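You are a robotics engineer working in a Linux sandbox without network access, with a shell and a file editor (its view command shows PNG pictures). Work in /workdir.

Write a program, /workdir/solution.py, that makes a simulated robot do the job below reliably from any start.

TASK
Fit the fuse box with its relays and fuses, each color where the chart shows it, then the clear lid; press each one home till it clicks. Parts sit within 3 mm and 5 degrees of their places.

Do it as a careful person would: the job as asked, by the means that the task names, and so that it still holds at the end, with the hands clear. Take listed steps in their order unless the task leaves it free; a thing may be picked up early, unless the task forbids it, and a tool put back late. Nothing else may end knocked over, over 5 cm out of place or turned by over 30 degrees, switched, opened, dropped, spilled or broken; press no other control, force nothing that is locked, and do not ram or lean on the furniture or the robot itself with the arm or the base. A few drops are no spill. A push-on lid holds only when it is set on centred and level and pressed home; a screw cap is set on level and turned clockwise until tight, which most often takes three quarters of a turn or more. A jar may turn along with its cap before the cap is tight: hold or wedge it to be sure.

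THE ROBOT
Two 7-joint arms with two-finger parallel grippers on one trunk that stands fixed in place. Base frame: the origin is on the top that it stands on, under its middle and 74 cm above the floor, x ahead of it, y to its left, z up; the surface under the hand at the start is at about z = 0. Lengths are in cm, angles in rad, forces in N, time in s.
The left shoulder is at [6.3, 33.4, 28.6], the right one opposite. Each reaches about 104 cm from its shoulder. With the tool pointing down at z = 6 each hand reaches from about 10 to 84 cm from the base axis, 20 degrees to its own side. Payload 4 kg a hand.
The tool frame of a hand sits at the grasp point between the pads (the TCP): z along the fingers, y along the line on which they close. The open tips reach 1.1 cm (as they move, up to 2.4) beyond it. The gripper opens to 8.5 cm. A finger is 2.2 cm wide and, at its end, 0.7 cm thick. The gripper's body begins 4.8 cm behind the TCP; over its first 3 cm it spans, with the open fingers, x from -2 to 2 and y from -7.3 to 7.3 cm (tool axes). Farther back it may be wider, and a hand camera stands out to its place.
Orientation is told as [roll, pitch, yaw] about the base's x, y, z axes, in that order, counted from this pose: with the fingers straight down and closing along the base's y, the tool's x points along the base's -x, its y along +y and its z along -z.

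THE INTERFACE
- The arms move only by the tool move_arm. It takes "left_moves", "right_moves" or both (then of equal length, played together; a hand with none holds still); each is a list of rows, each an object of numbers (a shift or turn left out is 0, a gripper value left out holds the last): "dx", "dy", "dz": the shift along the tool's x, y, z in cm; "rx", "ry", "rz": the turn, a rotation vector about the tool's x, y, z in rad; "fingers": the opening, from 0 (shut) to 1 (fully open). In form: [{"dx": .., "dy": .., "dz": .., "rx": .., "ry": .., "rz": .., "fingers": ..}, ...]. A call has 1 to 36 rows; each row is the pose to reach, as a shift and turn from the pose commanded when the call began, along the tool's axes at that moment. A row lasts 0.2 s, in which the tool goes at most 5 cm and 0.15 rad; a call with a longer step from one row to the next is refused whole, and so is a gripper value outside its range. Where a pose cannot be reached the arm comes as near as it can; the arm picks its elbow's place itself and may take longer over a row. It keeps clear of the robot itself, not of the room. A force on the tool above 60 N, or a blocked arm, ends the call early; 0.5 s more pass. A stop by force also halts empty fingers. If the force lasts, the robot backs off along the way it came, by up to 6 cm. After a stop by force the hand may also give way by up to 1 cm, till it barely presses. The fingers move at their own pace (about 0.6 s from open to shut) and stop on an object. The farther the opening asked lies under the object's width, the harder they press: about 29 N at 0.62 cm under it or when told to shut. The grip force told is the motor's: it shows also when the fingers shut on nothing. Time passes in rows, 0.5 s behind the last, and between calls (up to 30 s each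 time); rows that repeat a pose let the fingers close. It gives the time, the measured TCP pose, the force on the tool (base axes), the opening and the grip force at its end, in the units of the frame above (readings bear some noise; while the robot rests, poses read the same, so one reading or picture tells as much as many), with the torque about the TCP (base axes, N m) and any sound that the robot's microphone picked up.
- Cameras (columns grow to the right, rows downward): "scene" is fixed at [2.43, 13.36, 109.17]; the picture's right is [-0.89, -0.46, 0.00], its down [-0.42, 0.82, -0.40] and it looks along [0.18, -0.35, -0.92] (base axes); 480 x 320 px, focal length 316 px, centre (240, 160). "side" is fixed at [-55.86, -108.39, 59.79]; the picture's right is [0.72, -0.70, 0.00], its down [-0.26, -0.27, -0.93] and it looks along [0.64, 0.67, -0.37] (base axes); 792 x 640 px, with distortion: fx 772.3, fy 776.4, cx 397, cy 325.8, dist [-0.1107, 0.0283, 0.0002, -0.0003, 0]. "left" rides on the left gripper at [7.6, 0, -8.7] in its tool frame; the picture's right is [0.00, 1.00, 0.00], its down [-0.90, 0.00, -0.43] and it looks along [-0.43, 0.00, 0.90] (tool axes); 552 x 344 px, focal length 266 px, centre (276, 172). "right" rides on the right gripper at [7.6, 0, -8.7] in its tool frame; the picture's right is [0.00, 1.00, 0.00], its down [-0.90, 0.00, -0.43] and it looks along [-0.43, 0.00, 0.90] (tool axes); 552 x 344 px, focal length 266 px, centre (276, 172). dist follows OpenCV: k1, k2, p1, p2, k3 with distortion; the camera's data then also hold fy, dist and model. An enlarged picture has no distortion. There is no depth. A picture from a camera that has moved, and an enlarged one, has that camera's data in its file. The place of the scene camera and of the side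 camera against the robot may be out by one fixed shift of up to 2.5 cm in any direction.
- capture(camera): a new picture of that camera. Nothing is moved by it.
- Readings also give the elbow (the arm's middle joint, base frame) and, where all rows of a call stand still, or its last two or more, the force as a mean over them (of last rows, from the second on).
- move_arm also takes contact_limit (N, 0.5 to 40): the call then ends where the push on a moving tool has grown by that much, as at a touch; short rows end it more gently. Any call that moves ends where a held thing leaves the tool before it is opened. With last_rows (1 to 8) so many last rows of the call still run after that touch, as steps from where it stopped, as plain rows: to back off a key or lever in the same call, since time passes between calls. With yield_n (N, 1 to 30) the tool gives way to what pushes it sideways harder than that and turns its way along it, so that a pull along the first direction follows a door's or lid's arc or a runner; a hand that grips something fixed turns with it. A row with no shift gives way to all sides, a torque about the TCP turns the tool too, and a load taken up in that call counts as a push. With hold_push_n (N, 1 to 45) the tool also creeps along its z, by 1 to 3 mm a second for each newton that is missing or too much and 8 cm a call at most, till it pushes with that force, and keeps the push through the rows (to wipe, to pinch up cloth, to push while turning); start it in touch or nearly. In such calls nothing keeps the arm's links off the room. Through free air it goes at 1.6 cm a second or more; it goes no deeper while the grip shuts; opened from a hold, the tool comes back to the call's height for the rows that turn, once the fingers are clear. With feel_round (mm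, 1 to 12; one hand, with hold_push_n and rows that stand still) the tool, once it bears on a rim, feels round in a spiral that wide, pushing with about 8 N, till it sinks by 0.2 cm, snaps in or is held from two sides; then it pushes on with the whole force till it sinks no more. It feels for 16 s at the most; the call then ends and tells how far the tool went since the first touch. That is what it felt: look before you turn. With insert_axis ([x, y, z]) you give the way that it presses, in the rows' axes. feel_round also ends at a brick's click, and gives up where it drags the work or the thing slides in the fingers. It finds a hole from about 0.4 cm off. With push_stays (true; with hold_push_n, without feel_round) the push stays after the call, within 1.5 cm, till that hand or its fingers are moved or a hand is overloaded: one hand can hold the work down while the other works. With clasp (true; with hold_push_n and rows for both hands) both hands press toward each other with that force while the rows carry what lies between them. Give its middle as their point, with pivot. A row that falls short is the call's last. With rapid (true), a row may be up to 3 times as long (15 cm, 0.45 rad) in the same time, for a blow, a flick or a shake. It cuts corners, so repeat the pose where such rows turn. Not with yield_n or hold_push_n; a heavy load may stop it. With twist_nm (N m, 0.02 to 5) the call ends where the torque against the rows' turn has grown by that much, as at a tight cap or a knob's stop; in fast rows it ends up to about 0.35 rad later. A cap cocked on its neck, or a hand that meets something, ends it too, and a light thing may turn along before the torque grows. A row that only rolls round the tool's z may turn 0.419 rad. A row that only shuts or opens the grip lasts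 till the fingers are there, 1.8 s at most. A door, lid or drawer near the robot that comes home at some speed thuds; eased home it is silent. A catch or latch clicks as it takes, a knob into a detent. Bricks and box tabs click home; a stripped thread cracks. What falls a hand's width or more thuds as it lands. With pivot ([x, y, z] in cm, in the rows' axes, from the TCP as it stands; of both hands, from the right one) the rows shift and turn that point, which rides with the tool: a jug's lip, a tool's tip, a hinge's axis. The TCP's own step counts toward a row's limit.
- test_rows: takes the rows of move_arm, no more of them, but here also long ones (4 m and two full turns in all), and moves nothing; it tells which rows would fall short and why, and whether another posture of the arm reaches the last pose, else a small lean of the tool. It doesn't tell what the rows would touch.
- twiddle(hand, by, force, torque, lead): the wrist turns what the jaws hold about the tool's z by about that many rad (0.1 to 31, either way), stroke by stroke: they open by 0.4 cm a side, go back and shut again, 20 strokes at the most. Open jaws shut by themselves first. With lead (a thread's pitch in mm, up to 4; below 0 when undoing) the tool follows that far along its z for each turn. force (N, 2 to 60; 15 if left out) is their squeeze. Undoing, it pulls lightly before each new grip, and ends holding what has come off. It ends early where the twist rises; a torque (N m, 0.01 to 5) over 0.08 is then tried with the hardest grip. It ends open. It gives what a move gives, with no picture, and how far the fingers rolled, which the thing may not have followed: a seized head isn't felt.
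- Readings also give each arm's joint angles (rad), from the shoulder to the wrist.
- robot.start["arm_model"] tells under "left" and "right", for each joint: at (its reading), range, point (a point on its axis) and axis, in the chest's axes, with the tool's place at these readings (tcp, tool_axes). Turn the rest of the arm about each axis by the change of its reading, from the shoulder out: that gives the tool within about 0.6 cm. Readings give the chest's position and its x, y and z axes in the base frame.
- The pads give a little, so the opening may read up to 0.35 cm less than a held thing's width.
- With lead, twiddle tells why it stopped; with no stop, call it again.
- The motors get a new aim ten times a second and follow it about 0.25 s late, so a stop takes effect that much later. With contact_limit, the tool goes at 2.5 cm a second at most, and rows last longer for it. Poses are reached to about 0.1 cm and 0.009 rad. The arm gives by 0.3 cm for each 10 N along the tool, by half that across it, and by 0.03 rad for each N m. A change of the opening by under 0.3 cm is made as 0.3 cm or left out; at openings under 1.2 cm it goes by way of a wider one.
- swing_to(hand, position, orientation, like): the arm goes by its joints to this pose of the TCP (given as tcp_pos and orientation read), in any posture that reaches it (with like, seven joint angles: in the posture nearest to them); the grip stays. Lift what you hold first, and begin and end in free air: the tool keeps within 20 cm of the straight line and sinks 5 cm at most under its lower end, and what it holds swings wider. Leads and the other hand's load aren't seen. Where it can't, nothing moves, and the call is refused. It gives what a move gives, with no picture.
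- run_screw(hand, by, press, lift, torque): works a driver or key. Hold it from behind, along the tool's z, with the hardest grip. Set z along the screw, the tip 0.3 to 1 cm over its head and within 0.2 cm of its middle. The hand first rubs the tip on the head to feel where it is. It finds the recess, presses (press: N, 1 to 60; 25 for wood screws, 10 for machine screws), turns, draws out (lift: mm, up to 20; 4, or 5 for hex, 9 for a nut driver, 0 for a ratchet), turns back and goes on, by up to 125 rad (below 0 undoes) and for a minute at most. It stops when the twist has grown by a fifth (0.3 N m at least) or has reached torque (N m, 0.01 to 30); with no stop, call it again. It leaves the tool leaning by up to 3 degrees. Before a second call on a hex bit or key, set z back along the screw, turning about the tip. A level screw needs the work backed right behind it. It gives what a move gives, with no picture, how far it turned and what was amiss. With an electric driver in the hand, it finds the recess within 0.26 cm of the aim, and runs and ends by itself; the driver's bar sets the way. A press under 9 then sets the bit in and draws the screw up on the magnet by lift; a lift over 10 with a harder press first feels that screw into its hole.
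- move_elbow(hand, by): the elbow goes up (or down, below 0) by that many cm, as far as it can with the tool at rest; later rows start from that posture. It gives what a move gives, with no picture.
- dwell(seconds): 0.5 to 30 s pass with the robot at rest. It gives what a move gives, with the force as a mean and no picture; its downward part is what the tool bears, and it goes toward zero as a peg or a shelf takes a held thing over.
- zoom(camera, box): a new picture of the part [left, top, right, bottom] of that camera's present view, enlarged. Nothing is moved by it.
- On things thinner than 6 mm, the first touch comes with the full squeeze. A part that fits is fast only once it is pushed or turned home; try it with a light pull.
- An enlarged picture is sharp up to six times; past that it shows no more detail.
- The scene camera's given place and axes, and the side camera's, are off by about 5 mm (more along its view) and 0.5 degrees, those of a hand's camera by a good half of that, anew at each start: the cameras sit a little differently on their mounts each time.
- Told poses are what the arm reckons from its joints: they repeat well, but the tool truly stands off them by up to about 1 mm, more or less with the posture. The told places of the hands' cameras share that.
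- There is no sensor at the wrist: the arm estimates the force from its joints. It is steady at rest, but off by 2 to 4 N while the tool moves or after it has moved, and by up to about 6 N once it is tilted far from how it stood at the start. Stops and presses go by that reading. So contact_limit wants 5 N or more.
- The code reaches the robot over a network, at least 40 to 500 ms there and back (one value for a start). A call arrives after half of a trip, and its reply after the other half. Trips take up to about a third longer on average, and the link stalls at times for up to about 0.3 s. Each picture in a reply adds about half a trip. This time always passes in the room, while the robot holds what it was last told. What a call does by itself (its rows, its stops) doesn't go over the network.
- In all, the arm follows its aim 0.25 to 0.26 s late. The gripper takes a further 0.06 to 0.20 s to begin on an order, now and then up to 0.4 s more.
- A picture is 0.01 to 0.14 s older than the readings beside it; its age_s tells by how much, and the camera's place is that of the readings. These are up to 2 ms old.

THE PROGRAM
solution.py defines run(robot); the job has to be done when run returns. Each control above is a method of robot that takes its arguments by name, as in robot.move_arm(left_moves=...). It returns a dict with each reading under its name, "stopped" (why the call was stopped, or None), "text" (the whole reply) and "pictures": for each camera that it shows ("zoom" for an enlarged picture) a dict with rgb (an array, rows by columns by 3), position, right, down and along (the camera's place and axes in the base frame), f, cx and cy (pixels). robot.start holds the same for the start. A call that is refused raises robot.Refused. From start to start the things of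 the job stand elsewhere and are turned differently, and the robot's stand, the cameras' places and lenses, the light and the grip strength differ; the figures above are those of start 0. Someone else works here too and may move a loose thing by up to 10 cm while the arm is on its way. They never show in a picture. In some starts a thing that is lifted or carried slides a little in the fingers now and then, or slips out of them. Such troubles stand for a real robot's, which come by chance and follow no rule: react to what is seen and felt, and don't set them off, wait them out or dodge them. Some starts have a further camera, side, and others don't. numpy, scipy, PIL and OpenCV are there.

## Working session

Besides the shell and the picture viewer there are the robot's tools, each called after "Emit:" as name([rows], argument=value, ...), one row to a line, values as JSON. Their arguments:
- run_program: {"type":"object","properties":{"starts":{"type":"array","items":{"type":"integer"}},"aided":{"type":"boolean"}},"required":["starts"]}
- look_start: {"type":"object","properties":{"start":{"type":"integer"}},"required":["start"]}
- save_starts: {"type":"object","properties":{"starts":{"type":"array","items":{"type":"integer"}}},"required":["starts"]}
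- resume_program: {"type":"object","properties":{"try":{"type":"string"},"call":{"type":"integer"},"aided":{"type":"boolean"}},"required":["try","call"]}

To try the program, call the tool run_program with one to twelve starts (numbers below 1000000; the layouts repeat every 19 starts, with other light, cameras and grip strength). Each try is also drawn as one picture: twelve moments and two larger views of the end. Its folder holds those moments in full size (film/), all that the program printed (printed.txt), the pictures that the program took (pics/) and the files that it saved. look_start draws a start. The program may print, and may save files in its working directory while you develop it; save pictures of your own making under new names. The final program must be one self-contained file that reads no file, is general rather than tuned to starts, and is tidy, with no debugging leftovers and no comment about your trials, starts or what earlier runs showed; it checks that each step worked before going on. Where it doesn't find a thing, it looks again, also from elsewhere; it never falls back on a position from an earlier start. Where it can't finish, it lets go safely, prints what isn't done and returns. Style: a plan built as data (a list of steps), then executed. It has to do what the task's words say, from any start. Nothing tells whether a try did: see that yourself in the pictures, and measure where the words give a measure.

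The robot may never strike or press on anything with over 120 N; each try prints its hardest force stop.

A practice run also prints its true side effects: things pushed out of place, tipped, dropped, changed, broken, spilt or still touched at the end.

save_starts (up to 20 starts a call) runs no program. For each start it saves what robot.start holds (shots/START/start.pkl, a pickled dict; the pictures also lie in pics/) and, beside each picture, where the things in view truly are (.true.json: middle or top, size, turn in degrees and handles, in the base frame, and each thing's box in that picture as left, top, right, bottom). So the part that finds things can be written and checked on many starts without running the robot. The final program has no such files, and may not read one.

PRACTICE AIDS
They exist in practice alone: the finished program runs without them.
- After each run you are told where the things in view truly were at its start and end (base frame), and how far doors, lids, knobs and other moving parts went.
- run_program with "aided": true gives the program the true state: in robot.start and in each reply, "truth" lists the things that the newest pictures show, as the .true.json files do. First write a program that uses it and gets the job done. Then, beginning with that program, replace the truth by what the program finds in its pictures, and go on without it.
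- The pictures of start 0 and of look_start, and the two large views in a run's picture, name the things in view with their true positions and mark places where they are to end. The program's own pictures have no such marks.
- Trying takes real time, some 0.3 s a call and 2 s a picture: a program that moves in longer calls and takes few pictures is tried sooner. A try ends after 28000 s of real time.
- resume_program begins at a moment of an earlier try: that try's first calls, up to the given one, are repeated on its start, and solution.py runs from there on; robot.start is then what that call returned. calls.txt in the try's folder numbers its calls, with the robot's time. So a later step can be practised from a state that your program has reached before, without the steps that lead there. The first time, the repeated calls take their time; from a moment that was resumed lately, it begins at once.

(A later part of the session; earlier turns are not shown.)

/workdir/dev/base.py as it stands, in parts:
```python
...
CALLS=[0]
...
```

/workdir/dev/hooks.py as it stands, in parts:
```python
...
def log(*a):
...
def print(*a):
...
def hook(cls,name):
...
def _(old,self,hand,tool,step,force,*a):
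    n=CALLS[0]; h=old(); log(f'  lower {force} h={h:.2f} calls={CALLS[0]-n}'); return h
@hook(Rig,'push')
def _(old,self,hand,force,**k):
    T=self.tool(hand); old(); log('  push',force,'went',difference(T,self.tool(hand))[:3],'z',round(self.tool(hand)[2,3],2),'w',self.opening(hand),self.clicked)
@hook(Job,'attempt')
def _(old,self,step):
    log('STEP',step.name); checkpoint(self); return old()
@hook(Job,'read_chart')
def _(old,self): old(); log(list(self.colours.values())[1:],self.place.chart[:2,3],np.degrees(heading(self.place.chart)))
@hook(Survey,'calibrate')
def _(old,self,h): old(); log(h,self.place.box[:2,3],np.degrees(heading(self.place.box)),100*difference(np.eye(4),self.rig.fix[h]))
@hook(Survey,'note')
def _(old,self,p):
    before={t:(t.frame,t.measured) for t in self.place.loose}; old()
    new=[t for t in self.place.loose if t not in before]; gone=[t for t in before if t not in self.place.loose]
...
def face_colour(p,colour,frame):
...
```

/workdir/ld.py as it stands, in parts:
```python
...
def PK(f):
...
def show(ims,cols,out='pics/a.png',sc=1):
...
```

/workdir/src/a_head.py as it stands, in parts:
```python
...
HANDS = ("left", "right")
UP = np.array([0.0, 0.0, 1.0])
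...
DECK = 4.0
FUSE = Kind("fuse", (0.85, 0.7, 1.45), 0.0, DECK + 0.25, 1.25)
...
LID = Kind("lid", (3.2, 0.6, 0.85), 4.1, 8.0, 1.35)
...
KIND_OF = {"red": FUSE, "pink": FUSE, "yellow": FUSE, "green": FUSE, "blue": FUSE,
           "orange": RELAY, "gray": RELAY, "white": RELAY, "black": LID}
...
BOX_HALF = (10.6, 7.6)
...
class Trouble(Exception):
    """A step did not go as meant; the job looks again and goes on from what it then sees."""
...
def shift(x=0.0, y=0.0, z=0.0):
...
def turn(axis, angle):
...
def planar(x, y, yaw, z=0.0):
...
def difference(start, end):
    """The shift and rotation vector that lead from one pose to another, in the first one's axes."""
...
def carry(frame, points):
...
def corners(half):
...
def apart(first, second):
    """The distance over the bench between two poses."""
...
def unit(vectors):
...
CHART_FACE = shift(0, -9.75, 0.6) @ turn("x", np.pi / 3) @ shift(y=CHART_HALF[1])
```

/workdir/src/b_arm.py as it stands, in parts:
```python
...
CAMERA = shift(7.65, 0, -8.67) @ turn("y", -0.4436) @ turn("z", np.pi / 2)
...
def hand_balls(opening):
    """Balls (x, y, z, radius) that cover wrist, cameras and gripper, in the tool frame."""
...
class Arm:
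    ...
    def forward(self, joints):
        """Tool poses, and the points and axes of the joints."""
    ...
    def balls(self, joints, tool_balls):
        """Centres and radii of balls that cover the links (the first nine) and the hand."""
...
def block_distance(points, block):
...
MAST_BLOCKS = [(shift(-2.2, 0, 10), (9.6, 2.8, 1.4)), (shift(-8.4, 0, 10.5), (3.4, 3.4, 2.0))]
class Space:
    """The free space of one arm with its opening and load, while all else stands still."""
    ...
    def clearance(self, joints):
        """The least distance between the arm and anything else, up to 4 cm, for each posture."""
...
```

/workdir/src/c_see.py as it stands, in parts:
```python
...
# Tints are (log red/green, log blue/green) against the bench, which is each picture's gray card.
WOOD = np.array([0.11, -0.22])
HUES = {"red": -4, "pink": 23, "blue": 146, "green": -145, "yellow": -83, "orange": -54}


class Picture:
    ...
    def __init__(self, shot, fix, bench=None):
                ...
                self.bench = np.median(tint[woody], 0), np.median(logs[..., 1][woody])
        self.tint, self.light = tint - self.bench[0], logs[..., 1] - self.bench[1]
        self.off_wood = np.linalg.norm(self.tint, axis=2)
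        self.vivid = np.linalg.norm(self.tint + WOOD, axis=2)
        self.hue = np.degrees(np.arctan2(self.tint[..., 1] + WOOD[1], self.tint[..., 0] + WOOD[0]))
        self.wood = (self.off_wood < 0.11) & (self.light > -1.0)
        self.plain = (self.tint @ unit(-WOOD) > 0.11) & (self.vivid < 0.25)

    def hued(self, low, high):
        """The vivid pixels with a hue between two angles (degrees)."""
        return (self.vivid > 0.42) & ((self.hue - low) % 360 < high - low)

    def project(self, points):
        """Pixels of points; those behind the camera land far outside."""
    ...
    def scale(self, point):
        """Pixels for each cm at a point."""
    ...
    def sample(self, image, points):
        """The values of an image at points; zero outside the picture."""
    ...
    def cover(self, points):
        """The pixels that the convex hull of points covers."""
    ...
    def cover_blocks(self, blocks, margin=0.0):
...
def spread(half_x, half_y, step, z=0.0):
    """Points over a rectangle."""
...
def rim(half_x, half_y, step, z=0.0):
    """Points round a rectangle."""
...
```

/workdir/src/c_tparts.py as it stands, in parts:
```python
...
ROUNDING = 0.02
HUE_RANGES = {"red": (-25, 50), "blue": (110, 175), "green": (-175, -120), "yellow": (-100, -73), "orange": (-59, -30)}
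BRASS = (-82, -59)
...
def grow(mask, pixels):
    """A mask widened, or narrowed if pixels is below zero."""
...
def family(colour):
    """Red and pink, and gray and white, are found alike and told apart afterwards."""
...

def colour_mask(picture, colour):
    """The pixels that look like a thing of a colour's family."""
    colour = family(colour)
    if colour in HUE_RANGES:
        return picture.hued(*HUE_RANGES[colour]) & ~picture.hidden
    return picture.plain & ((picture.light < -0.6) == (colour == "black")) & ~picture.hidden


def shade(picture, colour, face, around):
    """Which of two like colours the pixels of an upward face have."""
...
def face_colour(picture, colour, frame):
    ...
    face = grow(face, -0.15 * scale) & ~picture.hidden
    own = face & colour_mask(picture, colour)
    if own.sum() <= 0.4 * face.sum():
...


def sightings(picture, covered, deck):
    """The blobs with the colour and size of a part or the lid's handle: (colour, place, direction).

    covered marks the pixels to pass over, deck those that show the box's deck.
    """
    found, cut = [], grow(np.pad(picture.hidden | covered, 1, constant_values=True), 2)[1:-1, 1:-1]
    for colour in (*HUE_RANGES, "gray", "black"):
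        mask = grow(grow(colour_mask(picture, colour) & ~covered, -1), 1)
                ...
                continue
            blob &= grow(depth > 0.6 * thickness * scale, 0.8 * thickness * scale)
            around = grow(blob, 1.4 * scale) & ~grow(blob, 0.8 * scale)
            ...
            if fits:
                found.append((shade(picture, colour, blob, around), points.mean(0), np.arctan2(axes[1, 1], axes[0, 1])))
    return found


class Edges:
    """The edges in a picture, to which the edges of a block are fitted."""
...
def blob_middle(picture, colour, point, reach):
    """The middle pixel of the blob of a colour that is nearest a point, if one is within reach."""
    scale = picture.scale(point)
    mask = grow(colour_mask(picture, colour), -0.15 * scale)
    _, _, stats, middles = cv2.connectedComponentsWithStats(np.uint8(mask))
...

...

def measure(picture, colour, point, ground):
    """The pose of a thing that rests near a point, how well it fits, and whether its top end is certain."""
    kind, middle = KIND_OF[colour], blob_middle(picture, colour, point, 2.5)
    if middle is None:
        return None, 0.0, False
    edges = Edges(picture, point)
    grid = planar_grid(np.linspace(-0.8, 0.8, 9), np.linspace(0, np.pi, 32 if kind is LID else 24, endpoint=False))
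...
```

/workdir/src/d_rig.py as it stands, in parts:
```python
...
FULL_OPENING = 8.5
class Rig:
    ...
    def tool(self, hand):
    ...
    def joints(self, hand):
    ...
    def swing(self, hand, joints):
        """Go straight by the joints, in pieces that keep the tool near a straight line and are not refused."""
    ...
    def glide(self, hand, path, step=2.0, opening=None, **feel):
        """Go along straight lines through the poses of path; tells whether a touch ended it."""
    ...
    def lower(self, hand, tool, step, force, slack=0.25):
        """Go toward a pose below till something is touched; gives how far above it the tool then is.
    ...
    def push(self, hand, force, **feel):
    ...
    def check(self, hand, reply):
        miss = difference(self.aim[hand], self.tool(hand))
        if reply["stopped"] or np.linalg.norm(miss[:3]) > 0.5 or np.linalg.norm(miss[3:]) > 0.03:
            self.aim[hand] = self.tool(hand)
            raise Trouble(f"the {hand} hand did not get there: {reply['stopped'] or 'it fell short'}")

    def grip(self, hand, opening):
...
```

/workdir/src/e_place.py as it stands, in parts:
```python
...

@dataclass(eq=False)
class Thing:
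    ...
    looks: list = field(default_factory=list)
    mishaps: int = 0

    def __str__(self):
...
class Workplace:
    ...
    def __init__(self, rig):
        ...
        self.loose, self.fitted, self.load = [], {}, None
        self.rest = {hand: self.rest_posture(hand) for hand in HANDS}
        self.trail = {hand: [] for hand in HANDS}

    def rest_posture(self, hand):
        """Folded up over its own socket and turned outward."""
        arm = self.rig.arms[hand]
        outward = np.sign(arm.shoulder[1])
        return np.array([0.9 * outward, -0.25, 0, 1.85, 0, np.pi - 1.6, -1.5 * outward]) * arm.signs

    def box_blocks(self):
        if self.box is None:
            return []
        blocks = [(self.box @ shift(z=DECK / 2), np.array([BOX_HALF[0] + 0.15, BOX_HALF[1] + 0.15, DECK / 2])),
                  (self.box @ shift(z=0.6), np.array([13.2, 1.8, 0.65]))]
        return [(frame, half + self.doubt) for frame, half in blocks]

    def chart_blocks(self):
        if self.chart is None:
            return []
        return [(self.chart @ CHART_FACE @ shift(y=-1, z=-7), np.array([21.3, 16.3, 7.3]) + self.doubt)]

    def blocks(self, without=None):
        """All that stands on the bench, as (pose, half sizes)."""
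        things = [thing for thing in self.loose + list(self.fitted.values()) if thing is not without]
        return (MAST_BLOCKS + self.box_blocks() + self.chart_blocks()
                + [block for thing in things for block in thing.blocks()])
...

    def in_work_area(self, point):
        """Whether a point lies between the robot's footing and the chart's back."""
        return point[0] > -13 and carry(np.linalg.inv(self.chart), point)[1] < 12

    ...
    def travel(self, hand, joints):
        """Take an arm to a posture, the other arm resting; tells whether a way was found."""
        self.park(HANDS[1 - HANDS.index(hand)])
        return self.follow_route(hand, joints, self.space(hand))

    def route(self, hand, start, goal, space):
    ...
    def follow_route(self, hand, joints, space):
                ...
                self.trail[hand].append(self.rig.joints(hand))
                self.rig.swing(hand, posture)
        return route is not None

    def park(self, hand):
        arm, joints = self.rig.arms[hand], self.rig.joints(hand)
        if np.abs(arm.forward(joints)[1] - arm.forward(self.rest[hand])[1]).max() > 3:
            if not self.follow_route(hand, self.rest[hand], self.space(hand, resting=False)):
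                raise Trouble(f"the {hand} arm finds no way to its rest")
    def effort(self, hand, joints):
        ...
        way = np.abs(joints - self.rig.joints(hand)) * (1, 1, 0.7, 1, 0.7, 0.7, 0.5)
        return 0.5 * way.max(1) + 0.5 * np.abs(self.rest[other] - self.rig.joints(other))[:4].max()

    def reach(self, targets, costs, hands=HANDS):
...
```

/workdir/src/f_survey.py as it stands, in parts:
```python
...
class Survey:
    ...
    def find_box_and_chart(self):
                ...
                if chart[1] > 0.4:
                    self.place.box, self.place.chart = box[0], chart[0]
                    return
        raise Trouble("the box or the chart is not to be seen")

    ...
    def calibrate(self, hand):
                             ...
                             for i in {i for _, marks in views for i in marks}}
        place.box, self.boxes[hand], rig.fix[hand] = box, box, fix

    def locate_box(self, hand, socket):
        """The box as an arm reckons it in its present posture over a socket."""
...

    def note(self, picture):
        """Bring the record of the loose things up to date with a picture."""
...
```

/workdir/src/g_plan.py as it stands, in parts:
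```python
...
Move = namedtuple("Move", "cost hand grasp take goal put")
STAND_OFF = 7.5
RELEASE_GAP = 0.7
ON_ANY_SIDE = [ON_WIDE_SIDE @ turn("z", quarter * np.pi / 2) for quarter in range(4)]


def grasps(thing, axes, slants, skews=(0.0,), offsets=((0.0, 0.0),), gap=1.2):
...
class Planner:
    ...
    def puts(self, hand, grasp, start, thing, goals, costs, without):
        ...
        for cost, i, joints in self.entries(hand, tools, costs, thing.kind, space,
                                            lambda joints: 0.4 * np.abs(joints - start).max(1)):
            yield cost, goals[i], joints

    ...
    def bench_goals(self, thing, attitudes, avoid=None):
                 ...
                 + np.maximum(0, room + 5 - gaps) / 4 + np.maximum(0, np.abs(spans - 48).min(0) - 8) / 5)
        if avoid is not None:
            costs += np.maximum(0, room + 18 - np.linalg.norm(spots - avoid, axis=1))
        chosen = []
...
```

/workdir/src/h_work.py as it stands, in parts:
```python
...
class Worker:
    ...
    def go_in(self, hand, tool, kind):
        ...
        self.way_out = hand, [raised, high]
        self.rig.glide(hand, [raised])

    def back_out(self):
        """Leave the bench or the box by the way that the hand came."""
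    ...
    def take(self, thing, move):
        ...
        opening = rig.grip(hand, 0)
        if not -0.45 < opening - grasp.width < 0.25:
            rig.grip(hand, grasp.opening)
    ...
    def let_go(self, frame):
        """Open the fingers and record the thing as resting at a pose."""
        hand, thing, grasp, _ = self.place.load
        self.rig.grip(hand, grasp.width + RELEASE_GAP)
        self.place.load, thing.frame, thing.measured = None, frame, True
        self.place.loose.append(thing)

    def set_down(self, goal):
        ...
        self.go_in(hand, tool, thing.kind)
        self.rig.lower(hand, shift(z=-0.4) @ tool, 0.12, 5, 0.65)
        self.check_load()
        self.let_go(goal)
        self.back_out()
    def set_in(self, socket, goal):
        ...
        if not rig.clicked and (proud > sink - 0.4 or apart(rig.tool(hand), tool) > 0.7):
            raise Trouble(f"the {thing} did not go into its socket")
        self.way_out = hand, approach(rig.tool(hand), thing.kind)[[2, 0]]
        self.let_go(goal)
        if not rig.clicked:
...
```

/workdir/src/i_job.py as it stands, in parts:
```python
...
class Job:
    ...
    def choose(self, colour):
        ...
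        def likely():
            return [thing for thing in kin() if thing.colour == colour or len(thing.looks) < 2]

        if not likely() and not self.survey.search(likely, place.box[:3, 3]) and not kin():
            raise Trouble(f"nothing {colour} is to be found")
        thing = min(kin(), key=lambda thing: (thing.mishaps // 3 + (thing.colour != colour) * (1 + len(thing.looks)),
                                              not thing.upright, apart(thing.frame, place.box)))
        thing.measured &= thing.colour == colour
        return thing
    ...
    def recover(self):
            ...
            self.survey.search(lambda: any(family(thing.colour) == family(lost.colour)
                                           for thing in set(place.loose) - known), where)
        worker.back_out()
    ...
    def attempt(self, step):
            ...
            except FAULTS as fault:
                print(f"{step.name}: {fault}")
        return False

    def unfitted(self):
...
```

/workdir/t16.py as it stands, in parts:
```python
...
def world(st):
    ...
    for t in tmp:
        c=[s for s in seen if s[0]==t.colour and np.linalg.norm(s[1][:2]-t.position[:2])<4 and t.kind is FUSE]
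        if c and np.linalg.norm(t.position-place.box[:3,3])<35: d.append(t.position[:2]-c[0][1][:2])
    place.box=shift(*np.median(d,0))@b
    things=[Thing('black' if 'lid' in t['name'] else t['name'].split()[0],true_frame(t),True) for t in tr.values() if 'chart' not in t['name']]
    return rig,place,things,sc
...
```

View /workdir/pics/a.png

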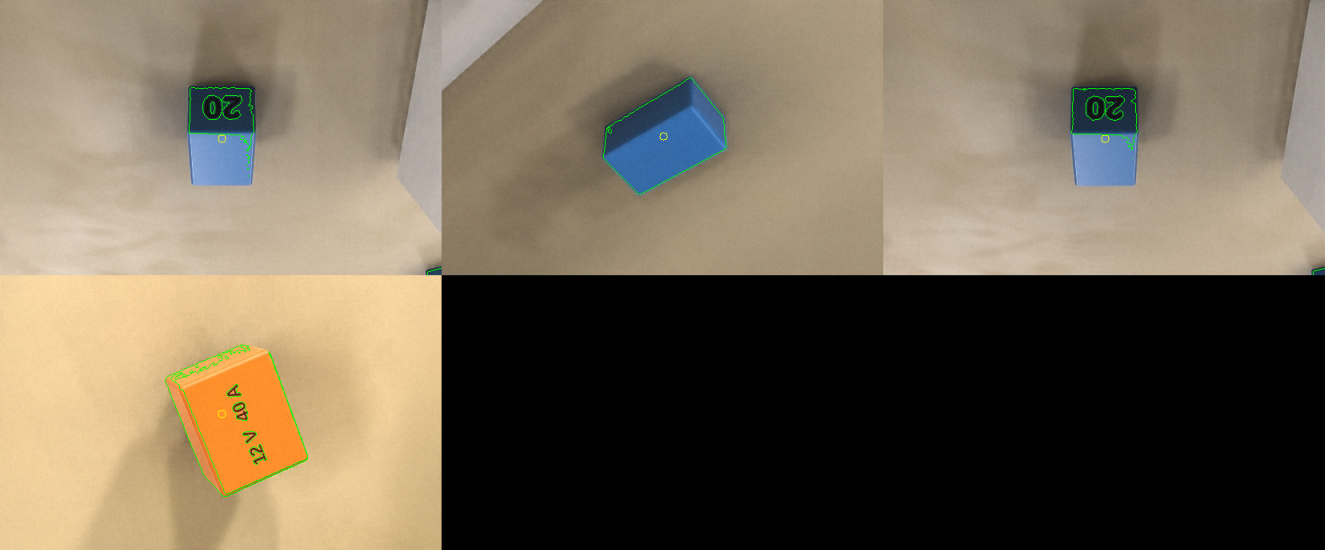

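```bash
cd /workdir && cat > t31.py <<'E'
from t16 import *
ims=[]; n=0; good=0
for run in sys.argv[1:]:
  for f in sorted(glob.glob(f'runs/{run}/note*.pkl')):
    p,d=PK(f)
    if not d['truth']: continue
    fitted=[b for c,fr in d['fitted'] for b in Thing(c,fr,True).blocks()]
    covered=p.cover_blocks([(d['chart'] @ CHART_FACE @ shift(y=-1, z=-7), np.array([21.3, 16.3, 7.3]))]+fitted,0.6)
    deck=p.cover(carry(d['box'], corners((*BOX_HALF, 0)) + (0, 0, DECK + 0.7)))
    for c,pt,yaw in sightings(p,covered,deck):
        tr=[t for t in d['truth'] if 'chart' not in t['name'] and family('black' if 'lid' in t['name'] else t['name'].split()[0])==family(c) and np.linalg.norm(np.array(t['centre'][:2])-pt[:2])<3]
        if tr: good+=1; continue
        if not(pt[0]>-13 and carry(np.linalg.inv(d['chart']),pt)[1]<12): continue
        im=p.rgb.copy(); im[p.hidden]=im[p.hidden]//2+np.array([60,0,60],np.uint8)
        u=p.project(pt).astype(int); im=np.pad(im,((70,70),(70,70),(0,0))); cr=im[u[1]:u[1]+140,u[0]:u[0]+140].copy()
        if cr.shape[:2]!=(140,140): continue
        cv2.circle(cr,(70,70),int(2*p.scale(pt)),(0,255,0),1); cv2.putText(cr,f'{c} {pt[0]:.0f},{pt[1]:.0f}',(2,12),0,.42,(255,255,0),1); ims.append(cr)
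print(good,len(ims)); show(ims[:60],10)
E
python3 t31.py 015_start1 015_start4
```

```text
199 40
```

View /workdir/pics/a.png

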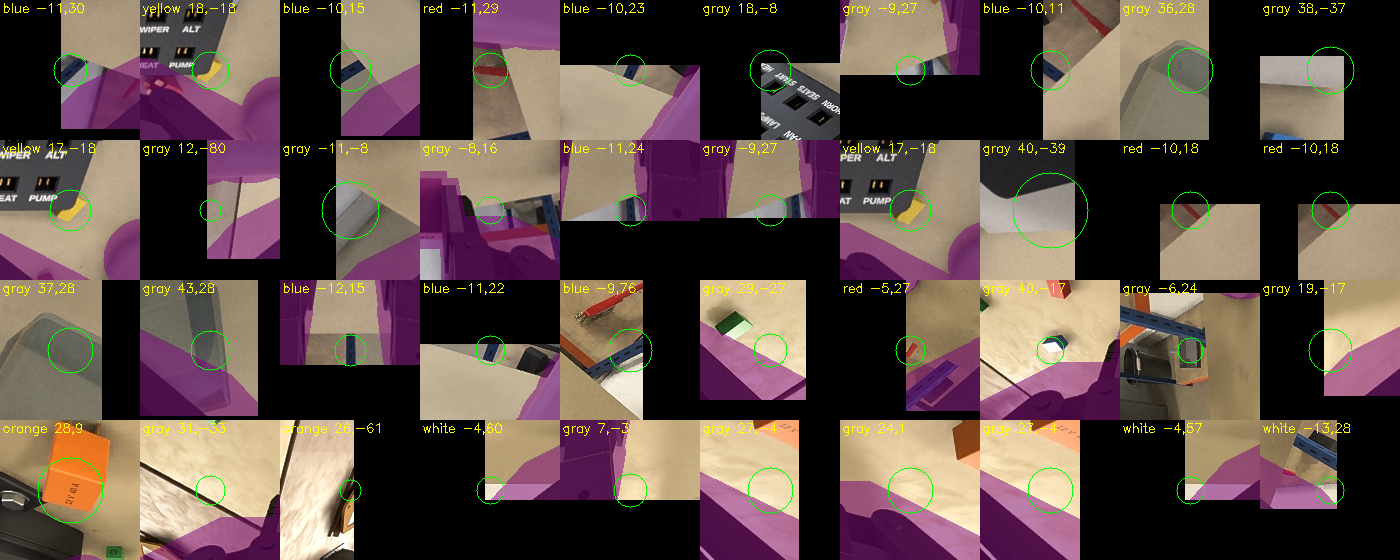

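```bash
cd /workdir && cat > t32.py <<'E'
from t16 import *
rig,place,things,sc=world(0); arm=rig.arms['left']
for a in (0.9,0.65,0.4,0.2):
  for roll in (-2.4,-1.5,-0.7,0,0.7,1.5,2.4):
    q=np.array([a,-0.25,0,1.85,0,np.pi-1.6,roll])*arm.signs
    c,r=arm.balls(q,hand_balls(4)); T=arm.forward(q)[0][0]
    print(a,roll,'ymax',(c[0,:,1]+r).max().round(1),'ymin',(c[0,:,1]-r).min().round(1),'xmax',(c[0,:,0]+r).max().round(1),'tcp',T[:3,3].round(),'cam dir',T[:2,0].round(1))
E
python3 t32.py; grep -c "w 2.9" runs/015_start*/log.txt;  grep -A4 "w 2.9" runs/015_start1/log.txt | cut -c1-150 | tail -12
```

```text
0.9 -2.4 ymax 56.4 ymin 16.7 xmax 26.6 tcp [19. 49. 37.] cam dir [-1.  -0.2]
0.9 -1.5 ymax 58.2 ymin 16.7 xmax 26.2 tcp [19. 49. 37.] cam dir [-0.7  0.7]
0.9 -0.7 ymax 60.4 ymin 16.7 xmax 26.2 tcp [19. 49. 37.] cam dir [-0.  1.]
0.9 0 ymax 58.6 ymin 16.7 xmax 27.9 tcp [19. 49. 37.] cam dir [0.6 0.8]
0.9 0.7 ymax 56.4 ymin 16.7 xmax 30.0 tcp [19. 49. 37.] cam dir [1.  0.2]
0.9 1.5 ymax 56.4 ymin 16.7 xmax 28.7 tcp [19. 49. 37.] cam dir [ 0.8 -0.6]
0.9 2.4 ymax 56.9 ymin 16.7 xmax 26.2 tcp [19. 49. 37.] cam dir [ 0.1 -1. ]
0.65 -2.4 ymax 52.6 ymin 18.6 xmax 30.3 tcp [23. 46. 37.] cam dir [-1.   0.1]
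0.65 -1.5 ymax 55.2 ymin 18.6 xmax 29.8 tcp [23. 46. 37.] cam dir [-0.5  0.8]
0.65 -0.7 ymax 56.4 ymin 18.6 xmax 29.8 tcp [23. 46. 37.] cam dir [0.2 1. ]
0.65 0 ymax 54.2 ymin 18.6 xmax 32.1 tcp [23. 46. 37.] cam dir [0.8 0.6]
0.65 0.7 ymax 52.6 ymin 18.6 xmax 33.8 tcp [23. 46. 37.] cam dir [ 1. -0.]
0.65 1.5 ymax 52.6 ymin 18.6 xmax 31.6 tcp [23. 46. 37.] cam dir [ 0.7 -0.8]
0.65 2.4 ymax 53.0 ymin 18.6 xmax 29.8 tcp [23. 46. 37.] cam dir [-0.2 -1. ]
0.4 -2.4 ymax 48.6 ymin 20.9 xmax 32.6 tcp [25. 41. 37.] cam dir [-0.9  0.3]
0.4 -1.5 ymax 51.6 ymin 20.9 xmax 32.4 tcp [25. 41. 37.] cam dir [-0.3  0.9]
0.4 -0.7 ymax 51.1 ymin 20.9 xmax 33.5 tcp [25. 41. 37.] cam dir [0.5 0.9]
0.4 0 ymax 48.8 ymin 20.9 xmax 35.7 tcp [25. 41. 37.] cam dir [0.9 0.4]
0.4 0.7 ymax 48.1 ymin 20.9 xmax 36.0 tcp [25. 41. 37.] cam dir [ 1.  -0.3]
0.4 1.5 ymax 48.1 ymin 20.9 xmax 33.5 tcp [25. 41. 37.] cam dir [ 0.5 -0.9]
0.4 2.4 ymax 48.1 ymin 20.9 xmax 32.4 tcp [25. 41. 37.] cam dir [-0.4 -0.9]
0.2 -2.4 ymax 45.4 ymin 23.0 xmax 33.6 tcp [27. 37. 37.] cam dir [-0.9  0.5]
0.2 -1.5 ymax 48.0 ymin 23.0 xmax 33.6 tcp [27. 37. 37.] cam dir [-0.1  1. ]
0.2 -0.7 ymax 46.2 ymin 23.0 xmax 35.3 tcp [27. 37. 37.] cam dir [0.6 0.8]
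0.2 0 ymax 44.1 ymin 23.0 xmax 37.5 tcp [27. 37. 37.] cam dir [1.  0.2]
0.2 0.7 ymax 44.1 ymin 23.0 xmax 36.6 tcp [27. 37. 37.] cam dir [ 0.9 -0.5]
0.2 1.5 ymax 44.4 ymin 23.0 xmax 33.8 tcp [27. 37. 37.] cam dir [ 0.3 -1. ]
0.2 2.4 ymax 44.1 ymin 23.0 xmax 33.6 tcp [27. 37. 37.] cam dir [-0.6 -0.8]
runs/015_start1/log.txt:8
runs/015_start4/log.txt:5
[595 1258s 833r]   note new [('gray', 43.3, 27.9, 1.4)] gone [] moved []
[597 1264s 837r]   lower 5 h=0.41 calls=1
--
[606 1282s 848r] MOVE yellow fuse [ 14.71 -20.48   0.7 ] left -> [18.   9.   0.7] side cost 6.1 slant 0.25 w 2.9
[612 1296s 856r]   measure yellow fit=0.74 certain=False | true yellow fuse d=[-0.03  0.1   0.  ] zz=-1.000 xx=-1.000 tilt=90
[614 1300s 857r]   lower 8 h=0.02 calls=1
[620 1315s 869r]   lower 5 h=0.42 calls=1
[622 1318s 872r] MOVE yellow fuse [ 14.68 -20.47   0.7 ] left -> [12.  15.   0.7] side cost 5.9 slant 0.25 w 2.9
[625 1327s 877r]   note new [] gone [('yellow', 14.7, -20.5, 0.7)] moved []
[625 1327s 877r] PRINT fit socket 9: the yellow fuse is not where it was
[625 1327s 879r] MOVE yellow fuse [18.   9.   0.7] left -> [12.   15.    1.45] up cost 6.2 slant 0.87 w 1.7
[630 1340s 886r]   measure yellow fit=0.78 certain=True | true yellow fuse d=[-0.08  0.09  0.  ] zz=1.000 xx=1.000 tilt=90
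```

```bash
cd /workdir && cp -r src src_bak1 && python3 - <<'E'
import re
def sub(f,a,b,n=1):
    s=open(f).read(); assert s.count(a)>=1,(f,a); assert n!=1 or s.count(a)==1,(f,a,s.count(a)); open(f,'w').write(s.replace(a,b))
# --- rig
sub('src/d_rig.py','''        if reply["stopped"] or np.linalg.norm(miss[:3]) > 0.5 or np.linalg.norm(miss[3:]) > 0.03:
            self.aim[hand] = self.tool(hand)
            raise''','''        if reply["stopped"] or "out of reach" in reply["text"]:
            self.aim[hand] = self.tool(hand)
        if reply["stopped"] or np.linalg.norm(miss[:3]) > 0.5 or np.linalg.norm(miss[3:]) > 0.03:
            raise''')
# --- pictures
sub('src/c_see.py','''        self.tint, self.light = tint - self.bench[0], logs[..., 1] - self.bench[1]
''','''        self.tint, self.light = tint - self.bench[0], logs[..., 1] - self.bench[1]
        clipped = logs[..., 0] > np.log(248)
        self.tint[clipped, 0] = np.maximum(self.tint[clipped, 0], 0)
''')
sub('src/c_see.py','''        self.plain = (self.tint @ unit(-WOOD) > 0.11) & (self.vivid < 0.25)

    def hued(self, low, high):
        """The vivid pixels with a hue between two angles (degrees)."""
        return (self.vivid > 0.42) &''','''        self.plain = (self.tint @ unit(-WOOD) > 0.11 + 0.04 * clipped) & (self.vivid < 0.25)

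    def hued(self, low, high, least=VIVID):
        """The vivid pixels with a hue between two angles (degrees)."""
        return (self.vivid > least) &''')
sub('src/c_see.py','''WOOD = np.array([0.11, -0.22])
''','''WOOD = np.array([0.11, -0.22])
VIVID = 0.42
''')
sub('src/c_tparts.py','''HUE_RANGES = {"red": (-25, 50), "blue": (110, 175), "green": (-175, -120), "yellow": (-100, -73), "orange": (-59, -30)}''',
'''HUE_RANGES = {"red": (-25, 50), "blue": (110, 175), "green": (-175, -120), "yellow": (-100, -73), "orange": (-71, -30)}
PALEST = {"red": 0.32, "blue": 0.2, "green": 0.25}''')
sub('src/c_tparts.py','''def colour_mask(picture, colour):
    """The pixels that look like a thing of a colour's family."""
    colour = family(colour)
    if colour in HUE_RANGES:
        return picture.hued(*HUE_RANGES[colour]) & ~picture.hidden''','''def colour_mask(picture, colour, glare=False):
    """The pixels that look like a thing of a colour's family; with glare, the paler ones as well."""
    colour = family(colour)
    if colour in HUE_RANGES:
        return picture.hued(*HUE_RANGES[colour], PALEST.get(colour, VIVID) if glare else VIVID) & ~picture.hidden''')
sub('src/c_tparts.py','own = face & colour_mask(picture, colour)','own = face & colour_mask(picture, colour, True)')
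sub('src/c_tparts.py','mask = grow(colour_mask(picture, colour), -0.15 * scale)','mask = grow(colour_mask(picture, colour, True), -0.15 * scale)')
sub('src/c_tparts.py','''def sightings(picture, covered, deck):
    """The blobs with the colour and size of a part or the lid's handle: (colour, place, direction).

    covered marks the pixels to pass over, deck those that show the box's deck.
    """
    found, cut = [], grow(np.pad(picture.hidden | covered, 1, constant_values=True), 2)[1:-1, 1:-1]
''','''# A blob: its colour, where it lies and points, whether it is seen well enough to go by, and on plain wood.
Sighting = namedtuple("Sighting", "colour point yaw sound alone")


def sightings(picture, covered, deck):
    """The blobs with the colour and size of a part or the lid's handle.

    covered marks the pixels to pass over, deck those that show the box's deck.
    """
    border = grow(np.pad(np.zeros(picture.shape), 1, constant_values=1), 2)[1:-1, 1:-1]
    found, cut = [], border | grow(picture.hidden | covered, 2)
''')
sub('src/c_tparts.py','''            blob &= grow(depth > 0.6''','''            whole, inside = not cut[blob].any(), not border[blob].any()
            blob &= grow(depth > 0.6''')
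sub('src/c_tparts.py','''                found.append((shade(picture, colour, blob, around), points.mean(0), np.arctan2(axes[1, 1], axes[0, 1])))''',
'''                found.append(Sighting(shade(picture, colour, blob, around), points.mean(0), np.arctan2(axes[1, 1], axes[0, 1]),
                                      whole or kind is LID or (inside and colour != "gray"), whole and woody > 0.85))''')
sub('src/c_tparts.py','''def measure(picture, colour, point, ground):
    """The pose of a thing that rests near a point, how well it fits, and whether its top end is certain."""
    kind, middle = KIND_OF[colour], blob_middle(picture, colour, point, 2.5)
    if middle is None:
        return None, 0.0, False
    edges = Edges(picture, point)''','''def measure(picture, colour, point, ground):
    """The pose of a thing that rests near a point, how well it fits, and whether its top end is certain."""
    kind, middle = KIND_OF[colour], blob_middle(picture, colour, point, 2.5)
    if middle is None:
        middle = picture.project(point + 0.4 * UP)
    edges = Edges(picture, point)''')
# --- workplace
sub('src/e_place.py','''    mishaps: int = 0
''','''    moves: int = 0
    mishaps: int = 0
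    dubious: bool = False
''')
sub('src/e_place.py','''        self.rest = {hand: self.rest_posture(hand) for hand in HANDS}
        self.trail = {hand: [] for hand in HANDS}

    def rest_posture(self, hand):
        """Folded up over its own socket and turned outward."""
        arm = self.rig.arms[hand]
        outward = np.sign(arm.shoulder[1])
        return np.array([0.9 * outward, -0.25, 0, 1.85, 0, np.pi - 1.6, -1.5 * outward]) * arm.signs
''','''        self.trail = {hand: [] for hand in HANDS}
        self.bound_for, self.shunned = None, []
        self.fence_in(turn("z", np.pi / 2), 0)

    def fence_in(self, frame, span):
        """Fence the arms in along a frame's x, where walls may stand: to a span, or what they take up at the start."""
        arms, inverse = self.rig.arms.values(), np.linalg.inv(frame)
        balls = [arm.balls(arm.home, hand_balls(FULL_OPENING)) for arm in arms]
        along = carry(inverse, np.vstack([centres[0] for centres, _ in balls] + [arm.shoulder for arm in arms]))[:, 0]
        radii = np.concatenate([radii for _, radii in balls] + [(20, 20)])
        self.fence = [(frame @ shift(x=side * (max(span, (side * along + radii).max()) + 50)), (50, 200, 200))
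                      for side in (-1, 1)]
        self.rest = {hand: self.rest_posture(arm) for hand, arm in self.rig.arms.items()}

    def rest_posture(self, arm):
        """Folded up over its own socket and turned outward as far as the fence allows."""
        outward = np.sign(arm.shoulder[1])
        postures = np.array([(angle * outward, -0.25, 0, 1.85, 0, np.pi - 1.6, 1.5 * outward)
                             for angle in (0.9, 0.7, 0.5, 0.3)]) * arm.signs
        return postures[(Space(arm, [], self.fence, [], hand_balls(5)).clearance(postures) > 2.3).argmax()]
''')
sub('src/e_place.py','''        return (MAST_BLOCKS + self.box_blocks()''','''        return (self.fence + MAST_BLOCKS + self.box_blocks()''')
sub('src/e_place.py','''    def in_work_area(self, point):
        """Whether a point lies between the robot's footing and the chart's back."""
        return point[0] > -13 and''','''    def in_work_area(self, point, wide=False):
        """Whether a point lies between the robot's footing and the chart's back."""
        return point[0] > (-13 if wide else -4) and''')
sub('src/e_place.py','''        self.park(HANDS[1 - HANDS.index(hand)])
        return self.follow_route''','''        self.park(HANDS[1 - HANDS.index(hand)])
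        self.bound_for = hand, joints
        return self.follow_route''')
sub('src/e_place.py','''                self.rig.swing(hand, posture)
        return route is not None
''','''                try:
                    self.rig.swing(hand, posture)
                except Trouble:
                    self.rig.swing(hand, self.trail[hand][-1])
                    raise
        return route is not None
''')
sub('src/e_place.py','''        return 0.5 * way.max(1) + 0.5 * np.abs(self.rest[other] - self.rig.joints(other))[:4].max()
''','''        change = np.abs(self.rest[other] - self.rig.joints(other))[:4].max()
        return 0.5 * (way.max(1) + change) + self.aversion(hand, joints)

    def shun(self):
        """Mark the posture last gone to as one that led to trouble, so that the next try differs."""
        if self.bound_for:
            self.shunned, self.bound_for = self.shunned[-11:] + [self.bound_for], None

    def aversion(self, hand, joints):
        return sum(2.5 * np.clip(2 - np.abs(joints - posture).max(1) / 0.35, 0, 1)
                   for other, posture in self.shunned if other == hand)

    def trouble_spots(self):
        return [self.rig.arms[hand].forward(posture)[0][0] @ (0, 0, STAND_OFF, 1) for hand, posture in self.shunned]
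''')
sub('src/g_plan.py','''STAND_OFF = 7.5
''','')
sub('src/e_place.py','''@dataclass(eq=False)''','''STAND_OFF = 7.5
WORK_SPAN = 61


@dataclass(eq=False)''')
sub('src/g_plan.py','''                                            lambda joints: 0.4 * np.abs(joints - start).max(1)):''',
'''                                            lambda joints: 0.4 * np.abs(joints - start).max(1)
                                            + self.place.aversion(hand, joints)):''')
sub('src/g_plan.py','''        if avoid is not None:
''','''        for spot in self.place.trouble_spots():
            costs += np.linalg.norm(spots[:, :2] - spot[:2], axis=1) < 4
        if avoid is not None:
''')
# --- survey
sub('src/f_survey.py','''                    self.place.box, self.place.chart = box[0], chart[0]
''','''                    self.place.box, self.place.chart = box[0], chart[0]
                    self.place.fence_in(box[0], WORK_SPAN)
''')
sub('src/f_survey.py','''        place.box, self.boxes[hand], rig.fix[hand] = box, box, fix
''','''        place.box, self.boxes[hand], rig.fix[hand] = box, box, fix
        place.fence_in(box, WORK_SPAN)
''')
s=open('src/f_survey.py').read()
a=s.index('    def note(self, picture):'); 
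s=s[:a]+'''    def note(self, picture, missing=None):
        """Bring the record of the loose things up to date with a picture; only a missing colour is sought on the box."""
        place = self.place
        fitted = [block for thing in place.fitted.values() for block in thing.blocks()]
        covered = picture.cover_blocks(place.chart_blocks() + fitted, 0.6)
        deck = picture.cover(carry(place.box, corners((*BOX_HALF, 0)) + (0, 0, DECK + 0.7)))
        seen = {Thing(colour, planar(*point[:2], yaw, LID.pins + LID.half[2] if colour == "black" else point[2])): sound
                for colour, point, yaw, sound, alone in sightings(picture, covered, deck) if place.in_work_area(point, alone)}
        bare = picture.wood & ~picture.hidden
        for thing in list(place.loose):
            again = [other for other in seen if family(other.colour) == family(thing.colour)
                     and apart(other.frame, thing.frame) < 1.8 + thing.kind.pins]
            nearest = min(again, key=lambda other: apart(other.frame, thing.frame), default=None)
            if nearest is None:
                if picture.sample(bare, thing.position + spread(0.8, 0.8, 0.8)).all():
                    place.loose.remove(thing)
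            elif seen.pop(nearest) and (not thing.measured or apart(nearest.frame, thing.frame) > 1.6):
                thing.frame, thing.measured = nearest.frame, False
        place.loose += [thing for thing, sound in seen.items()
                        if sound and (family(thing.colour) == family(missing) or not place.on_box(thing.position))]
        lids = [block for thing in place.loose if thing.kind is LID for block in thing.blocks()]
        place.loose = [thing for thing in place.loose if thing.measured or family(thing.colour) != "gray"
                       or all(block_distance(thing.position, block) > 1 for block in lids)]

    def search(self, done, near, missing=None):
        """Look over the bench, beginning near a point, until done() holds; tells whether it does."""
        place = self.place
        spots = spread(37.5, 50, 25) + (42.5, 0, 0)
        spots = [near * (1, 1, 0)] + sorted(filter(place.in_work_area, spots), key=lambda s: np.linalg.norm(s - near))
        spots = [spot for spot in spots if all(block_distance(spot, block) > 0 for block in place.fence)]
        for hand in HANDS:
            place.park(hand)
        wide = place.photo("scene")
        for spot in spots:
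            if wide.sample(np.ones(wide.shape), spot + rim(8, 8, 16)).any():
                self.note(place.photo("scene", spot, 19, wide), missing)
        for distance, spot in itertools.product((42, 30), spots):
            if done():
                return True
            with suppress(Trouble):
                self.note(place.photo(place.view(spot, distance, from_above)), missing)
        return done()

    def measure(self, hand, thing):
        """Measure a thing from where a hand is; tells whether its top end is certain, None if it is not seen."""
        place = self.place
        wide = place.photo(hand)
        before, known = thing.frame, thing.measured
        self.note(wide)
        if thing not in place.loose:
            raise Trouble(f"the {thing} is not where it was")
        picture = place.photo(hand, thing.position, 2.2 + max(thing.kind.half), wide)
        ground = thing.bottom if thing.measured else DECK * place.on_box(thing.position)
        frame, fit, certain = measure(picture, thing.colour, thing.position, ground)
        colour = face_colour(picture, thing.colour, frame) if fit > 0.3 else None
        if colour is None and not (known and fit > 0.5 and apart(frame, before) < 0.4):
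            return None
        if known and apart(frame, before) < 1.5:
            twins = [np.eye(4), turn("z", np.pi)] + [turn("x", np.pi), turn("y", np.pi)] * (not certain)
            frame = max((frame @ twin for twin in twins), key=lambda twin: (twin * before)[:3, :3].sum())
        thing.looks += [colour] * (colour is not None)
        thing.colour = max(thing.looks[::-1], key=thing.looks.count)
        thing.frame, thing.measured, thing.dubious = frame, True, False
        place.loose = [other for other in place.loose if other is thing or apart(other.frame, frame) > 1.2]
        return certain

    def inspect(self, thing):
        """Look closely at a thing, from several sides if need be, until its pose is known."""
        place, tried = self.place, []
        for _ in range(4):
            axis = thing.frame[:3, 2 if thing.measured else 0]

            def cost(outward):
                again = sum(4 * (outward @ other > 0.97) for other in tried)
                if thing.kind is FUSE:
                    return from_above(outward) + 12 * np.maximum(0, 0.55 - np.abs(outward @ axis)) + again
                return from_above(outward) + again

            hand = place.view(thing.position, 30 if thing.kind is LID else 23, cost, 1.2, without=thing)
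            tried.append(unit(carry(self.rig.tool(hand), CAMERA[:3, 3]) - thing.position))
            certain = self.measure(hand, thing)
            if certain:
                return
            if certain is None and len(tried) > 1 and not thing.measured:
                break
        thing.measured, thing.dubious = False, not thing.measured
        if thing.dubious and thing in place.strays():
            place.loose.remove(thing)
        raise Trouble(f"the {thing} is not to be made out")
'''
open('src/f_survey.py','w').write(s)
# --- worker
sub('src/h_work.py','''        self.rig.glide(hand, [raised])

''','''        if self.rig.lower(hand, raised, 0.5, 10) > 0.3:
            raise Trouble(f"the {hand} hand met something on its way down")

''')
sub('src/h_work.py','if not -0.45 < opening - grasp.width < 0.25:','if not -0.45 < opening - grasp.width < 0.45:')
sub('src/h_work.py','''        hand, thing, grasp, _ = self.place.load
        self.rig.grip(hand, grasp.width + RELEASE_GAP)
        self.place.load, thing.frame, thing.measured = None, frame, True
''','''        hand, thing, grasp, opening = self.place.load
        self.rig.grip(hand, max(opening, grasp.width) + RELEASE_GAP)
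        self.place.load, thing.frame, thing.measured = None, frame, True
        thing.moves += 1
''')
sub('src/h_work.py','''        self.rig.lower(hand, shift(z=-0.4) @ tool, 0.12, 5, 0.65)
        self.check_load()
''','''        if self.rig.lower(hand, shift(z=-0.4) @ tool, 0.12, 5, 0.65) > 1.6 and thing.mishaps % 3 < 2:
            thing.mishaps += 1
            raise Trouble(f"the {thing} met something above the bench")
        self.check_load()
''')
sub('src/h_work.py','''            raise Trouble(f"the {thing} did not go into its socket")
''','''            raise Trouble(f"the {thing} did not go into its socket")
        rig.push(hand, 20)
''')
# --- job
sub('src/i_job.py','''            return [thing for thing in kin() if thing.colour == colour or len(thing.looks) < 2]

        if not likely() and not self.survey.search(likely, place.box[:3, 3]) and not kin():
            raise Trouble(f"nothing {colour} is to be found")
        thing = min(kin(), key=lambda thing: (thing.mishaps // 3 + (thing.colour != colour) * (1 + len(thing.looks)),
                                              not thing.upright, apart(thing.frame, place.box)))
''','''            return [thing for thing in kin() if not thing.dubious and (thing.colour == colour or len(thing.looks) < 2)]

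        def rank(thing):
            doubts = thing.mishaps // 3 + 2 * thing.dubious + (thing.colour != colour) * (1 + len(thing.looks))
            return doubts, -thing.moves, apart(thing.frame, place.box)

        if not likely() and not self.survey.search(likely, place.box[:3, 3], colour) and not kin():
            raise Trouble(f"nothing {colour} is to be found")
        thing = min(kin(), key=rank)
''')
sub('src/i_job.py','''for thing in set(place.loose) - known), where)''','''for thing in set(place.loose) - known), where, lost.colour)''')
sub('src/i_job.py','''                print(f"{step.name}: {fault}")
''','''                print(f"{step.name}: {fault}")
                self.place.shun()
''')
sub('dev/hooks.py','''def _(old,self,p):
    before=''','''def _(old,self,p,*a):
    before=''')
sub('dev/hooks.py','''    n=CALLS[0]; h=old(); log(f'  lower''','''    n=CALLS[0]; h=old()
    if force!=10 or h>.15 or CALLS[0]>n+1: log(f'  lower''')
sub('dev/hooks.py','''; return h
@hook(Rig,'push')''','''
    return h
@hook(Rig,'grip')
def _(old,self,hand,o):
    w=old()
    if o==0: log('  grip',w)
    return w
@hook(Rig,'check')
def _(old,self,hand,reply):
    aim=self.aim[hand]
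    try: old()
    except Trouble: log('  MISS',hand,difference(aim,self.tool(hand)),self.tool(hand)[:3,3],self.joints(hand),reply[hand+'_contact_force'],[l for l in reply['text'].split('\\n') if 'reach' in l]); raise
@hook(Rig,'push')''')
E
sed -i 's/c=\[s for s in seen if s\[0\]/c=[s for s in seen if s[0]/; s/    things=\[Thing(/    place.fence_in(place.box,WORK_SPAN)\n    things=[Thing(/' t16.py; grep -n fence_in t16.py; ./mk dev/hooks.py; time bash both.sh
```

```text
27:    place.fence_in(place.box,WORK_SPAN)
 0.91 RRR LLL LLL LLL LL LLL LLL R6RR RRR RRR RRR RRR RRR RRR R 21.1 [1.19  1.56  0.044]
 0.9 RRR L6RR L6R RRR RRR R6R RRR RRR LLR RR RR RRR R6RR RR6L L 31.2 [1.259 1.823 0.061]
 0.92 RRR L6LR RRR RRR L6R RRR LLR RRR RRR RRRR RRR RR sRRR LRR LR 67.6 [1.23  1.789 0.06 ]
 0.83 RRL LLL LL LLL RR RR RR RRR RRR RLL LLL RR RRR RR R6R 18.2 [1.213 1.79  0.058]
 0.56 LL LRR RRR LLL RRR RR RRR R6R RRR L6R RRR RRR RR RR L 43.1 [1.209 1.797 0.057]
 0.89 LL LLL RRR LLL LL LL LL LL LL LRR LLL RR RLL green:missing RR 20.4 [1.21  1.794 0.057]
 0.84 RRR sRRR RRR RRR LLL LRR sL6LL LL RL RRR LL LLL LLL LLL L 40.0 [1.225 1.783 0.064]
 0.91 LLL LLL LL R10RR RR RR RRR RR RRL RR RRR LLL LLL LLL L 21.0 [1.227 1.777 0.064]
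 0.87 LLL LLL LLL LLL LL RR RRR LL LLL RR L6L LL LL LL LL 25.7 [1.22  1.79  0.064]
 0.83 LLL LL LLL LLL LLL LL LL L9L LLL LL LL LL LLL LLL L7L 15.5 [1.203 1.705 0.046]
 0.84 LLL LL LLL LRL LLL LL LLL LL LLL LLL LLL LLL RR RRR RR 19.5 [1.149 1.727 0.044]
 0.8 LLL LLL LLL LLL LLL LLL LLL LLL LL LLL LLL LL RRR RRR L6L 22.2 [1.172 1.735 0.045]
 0.88 LLL LL LLL LLL R6R RR RR LRR RR RRR RLL RRR RR RR RR 18.7 [1.17  1.748 0.046]
 0.85 L12!aL LLL LRR RRR RR RRR LLL LLL LL LR R7R LL R8RR RRR R 46.7 [1.208 1.767 0.074]
 0.81 LLL LLL LLL LL LL LL LL LL LLL LLL LLL LLL LL RR L6L 16.0 [1.207 1.765 0.07 ]
 0.86 RRR RRR LLL LLL LLR RLL LLL LL LL LLR RR LR RRR RRR L 32.5 [1.205 1.739 0.068]
 0.86 RRR RR RRR L9L LLL LLL RR LLL R8LL LL LLL LLL LL LLL L 29.7 [1.22  1.772 0.07 ]
 0.87 RRR RRR LLL LLL LL LLL RRR R7R RRR RR RR L6L LL RR L 17.6 [1.216 1.758 0.068]
 0.88 LL LL RRR LLL LLL LRR RRR RRR RRR RRR RRR LL LLL R6R L 21.4 [1.21  1.74  0.067]
real	5m0.254s
user	4m8.311s
sys	0m2.474s
```

```bash
cd /workdir
cat > dev/r2.py <<'E'
def run(robot):
    job=Job(robot)
    plan=make_plan(job)
    for step in plan[:6]+plan[-1:]:
        if not job.attempt(step) and step.vital: break
    job.attempt(Step("clear the hands", job.park_arms, 4, False))
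E
./mk dev/hooks.py dev/r2.py
```

```text
(no output)
```

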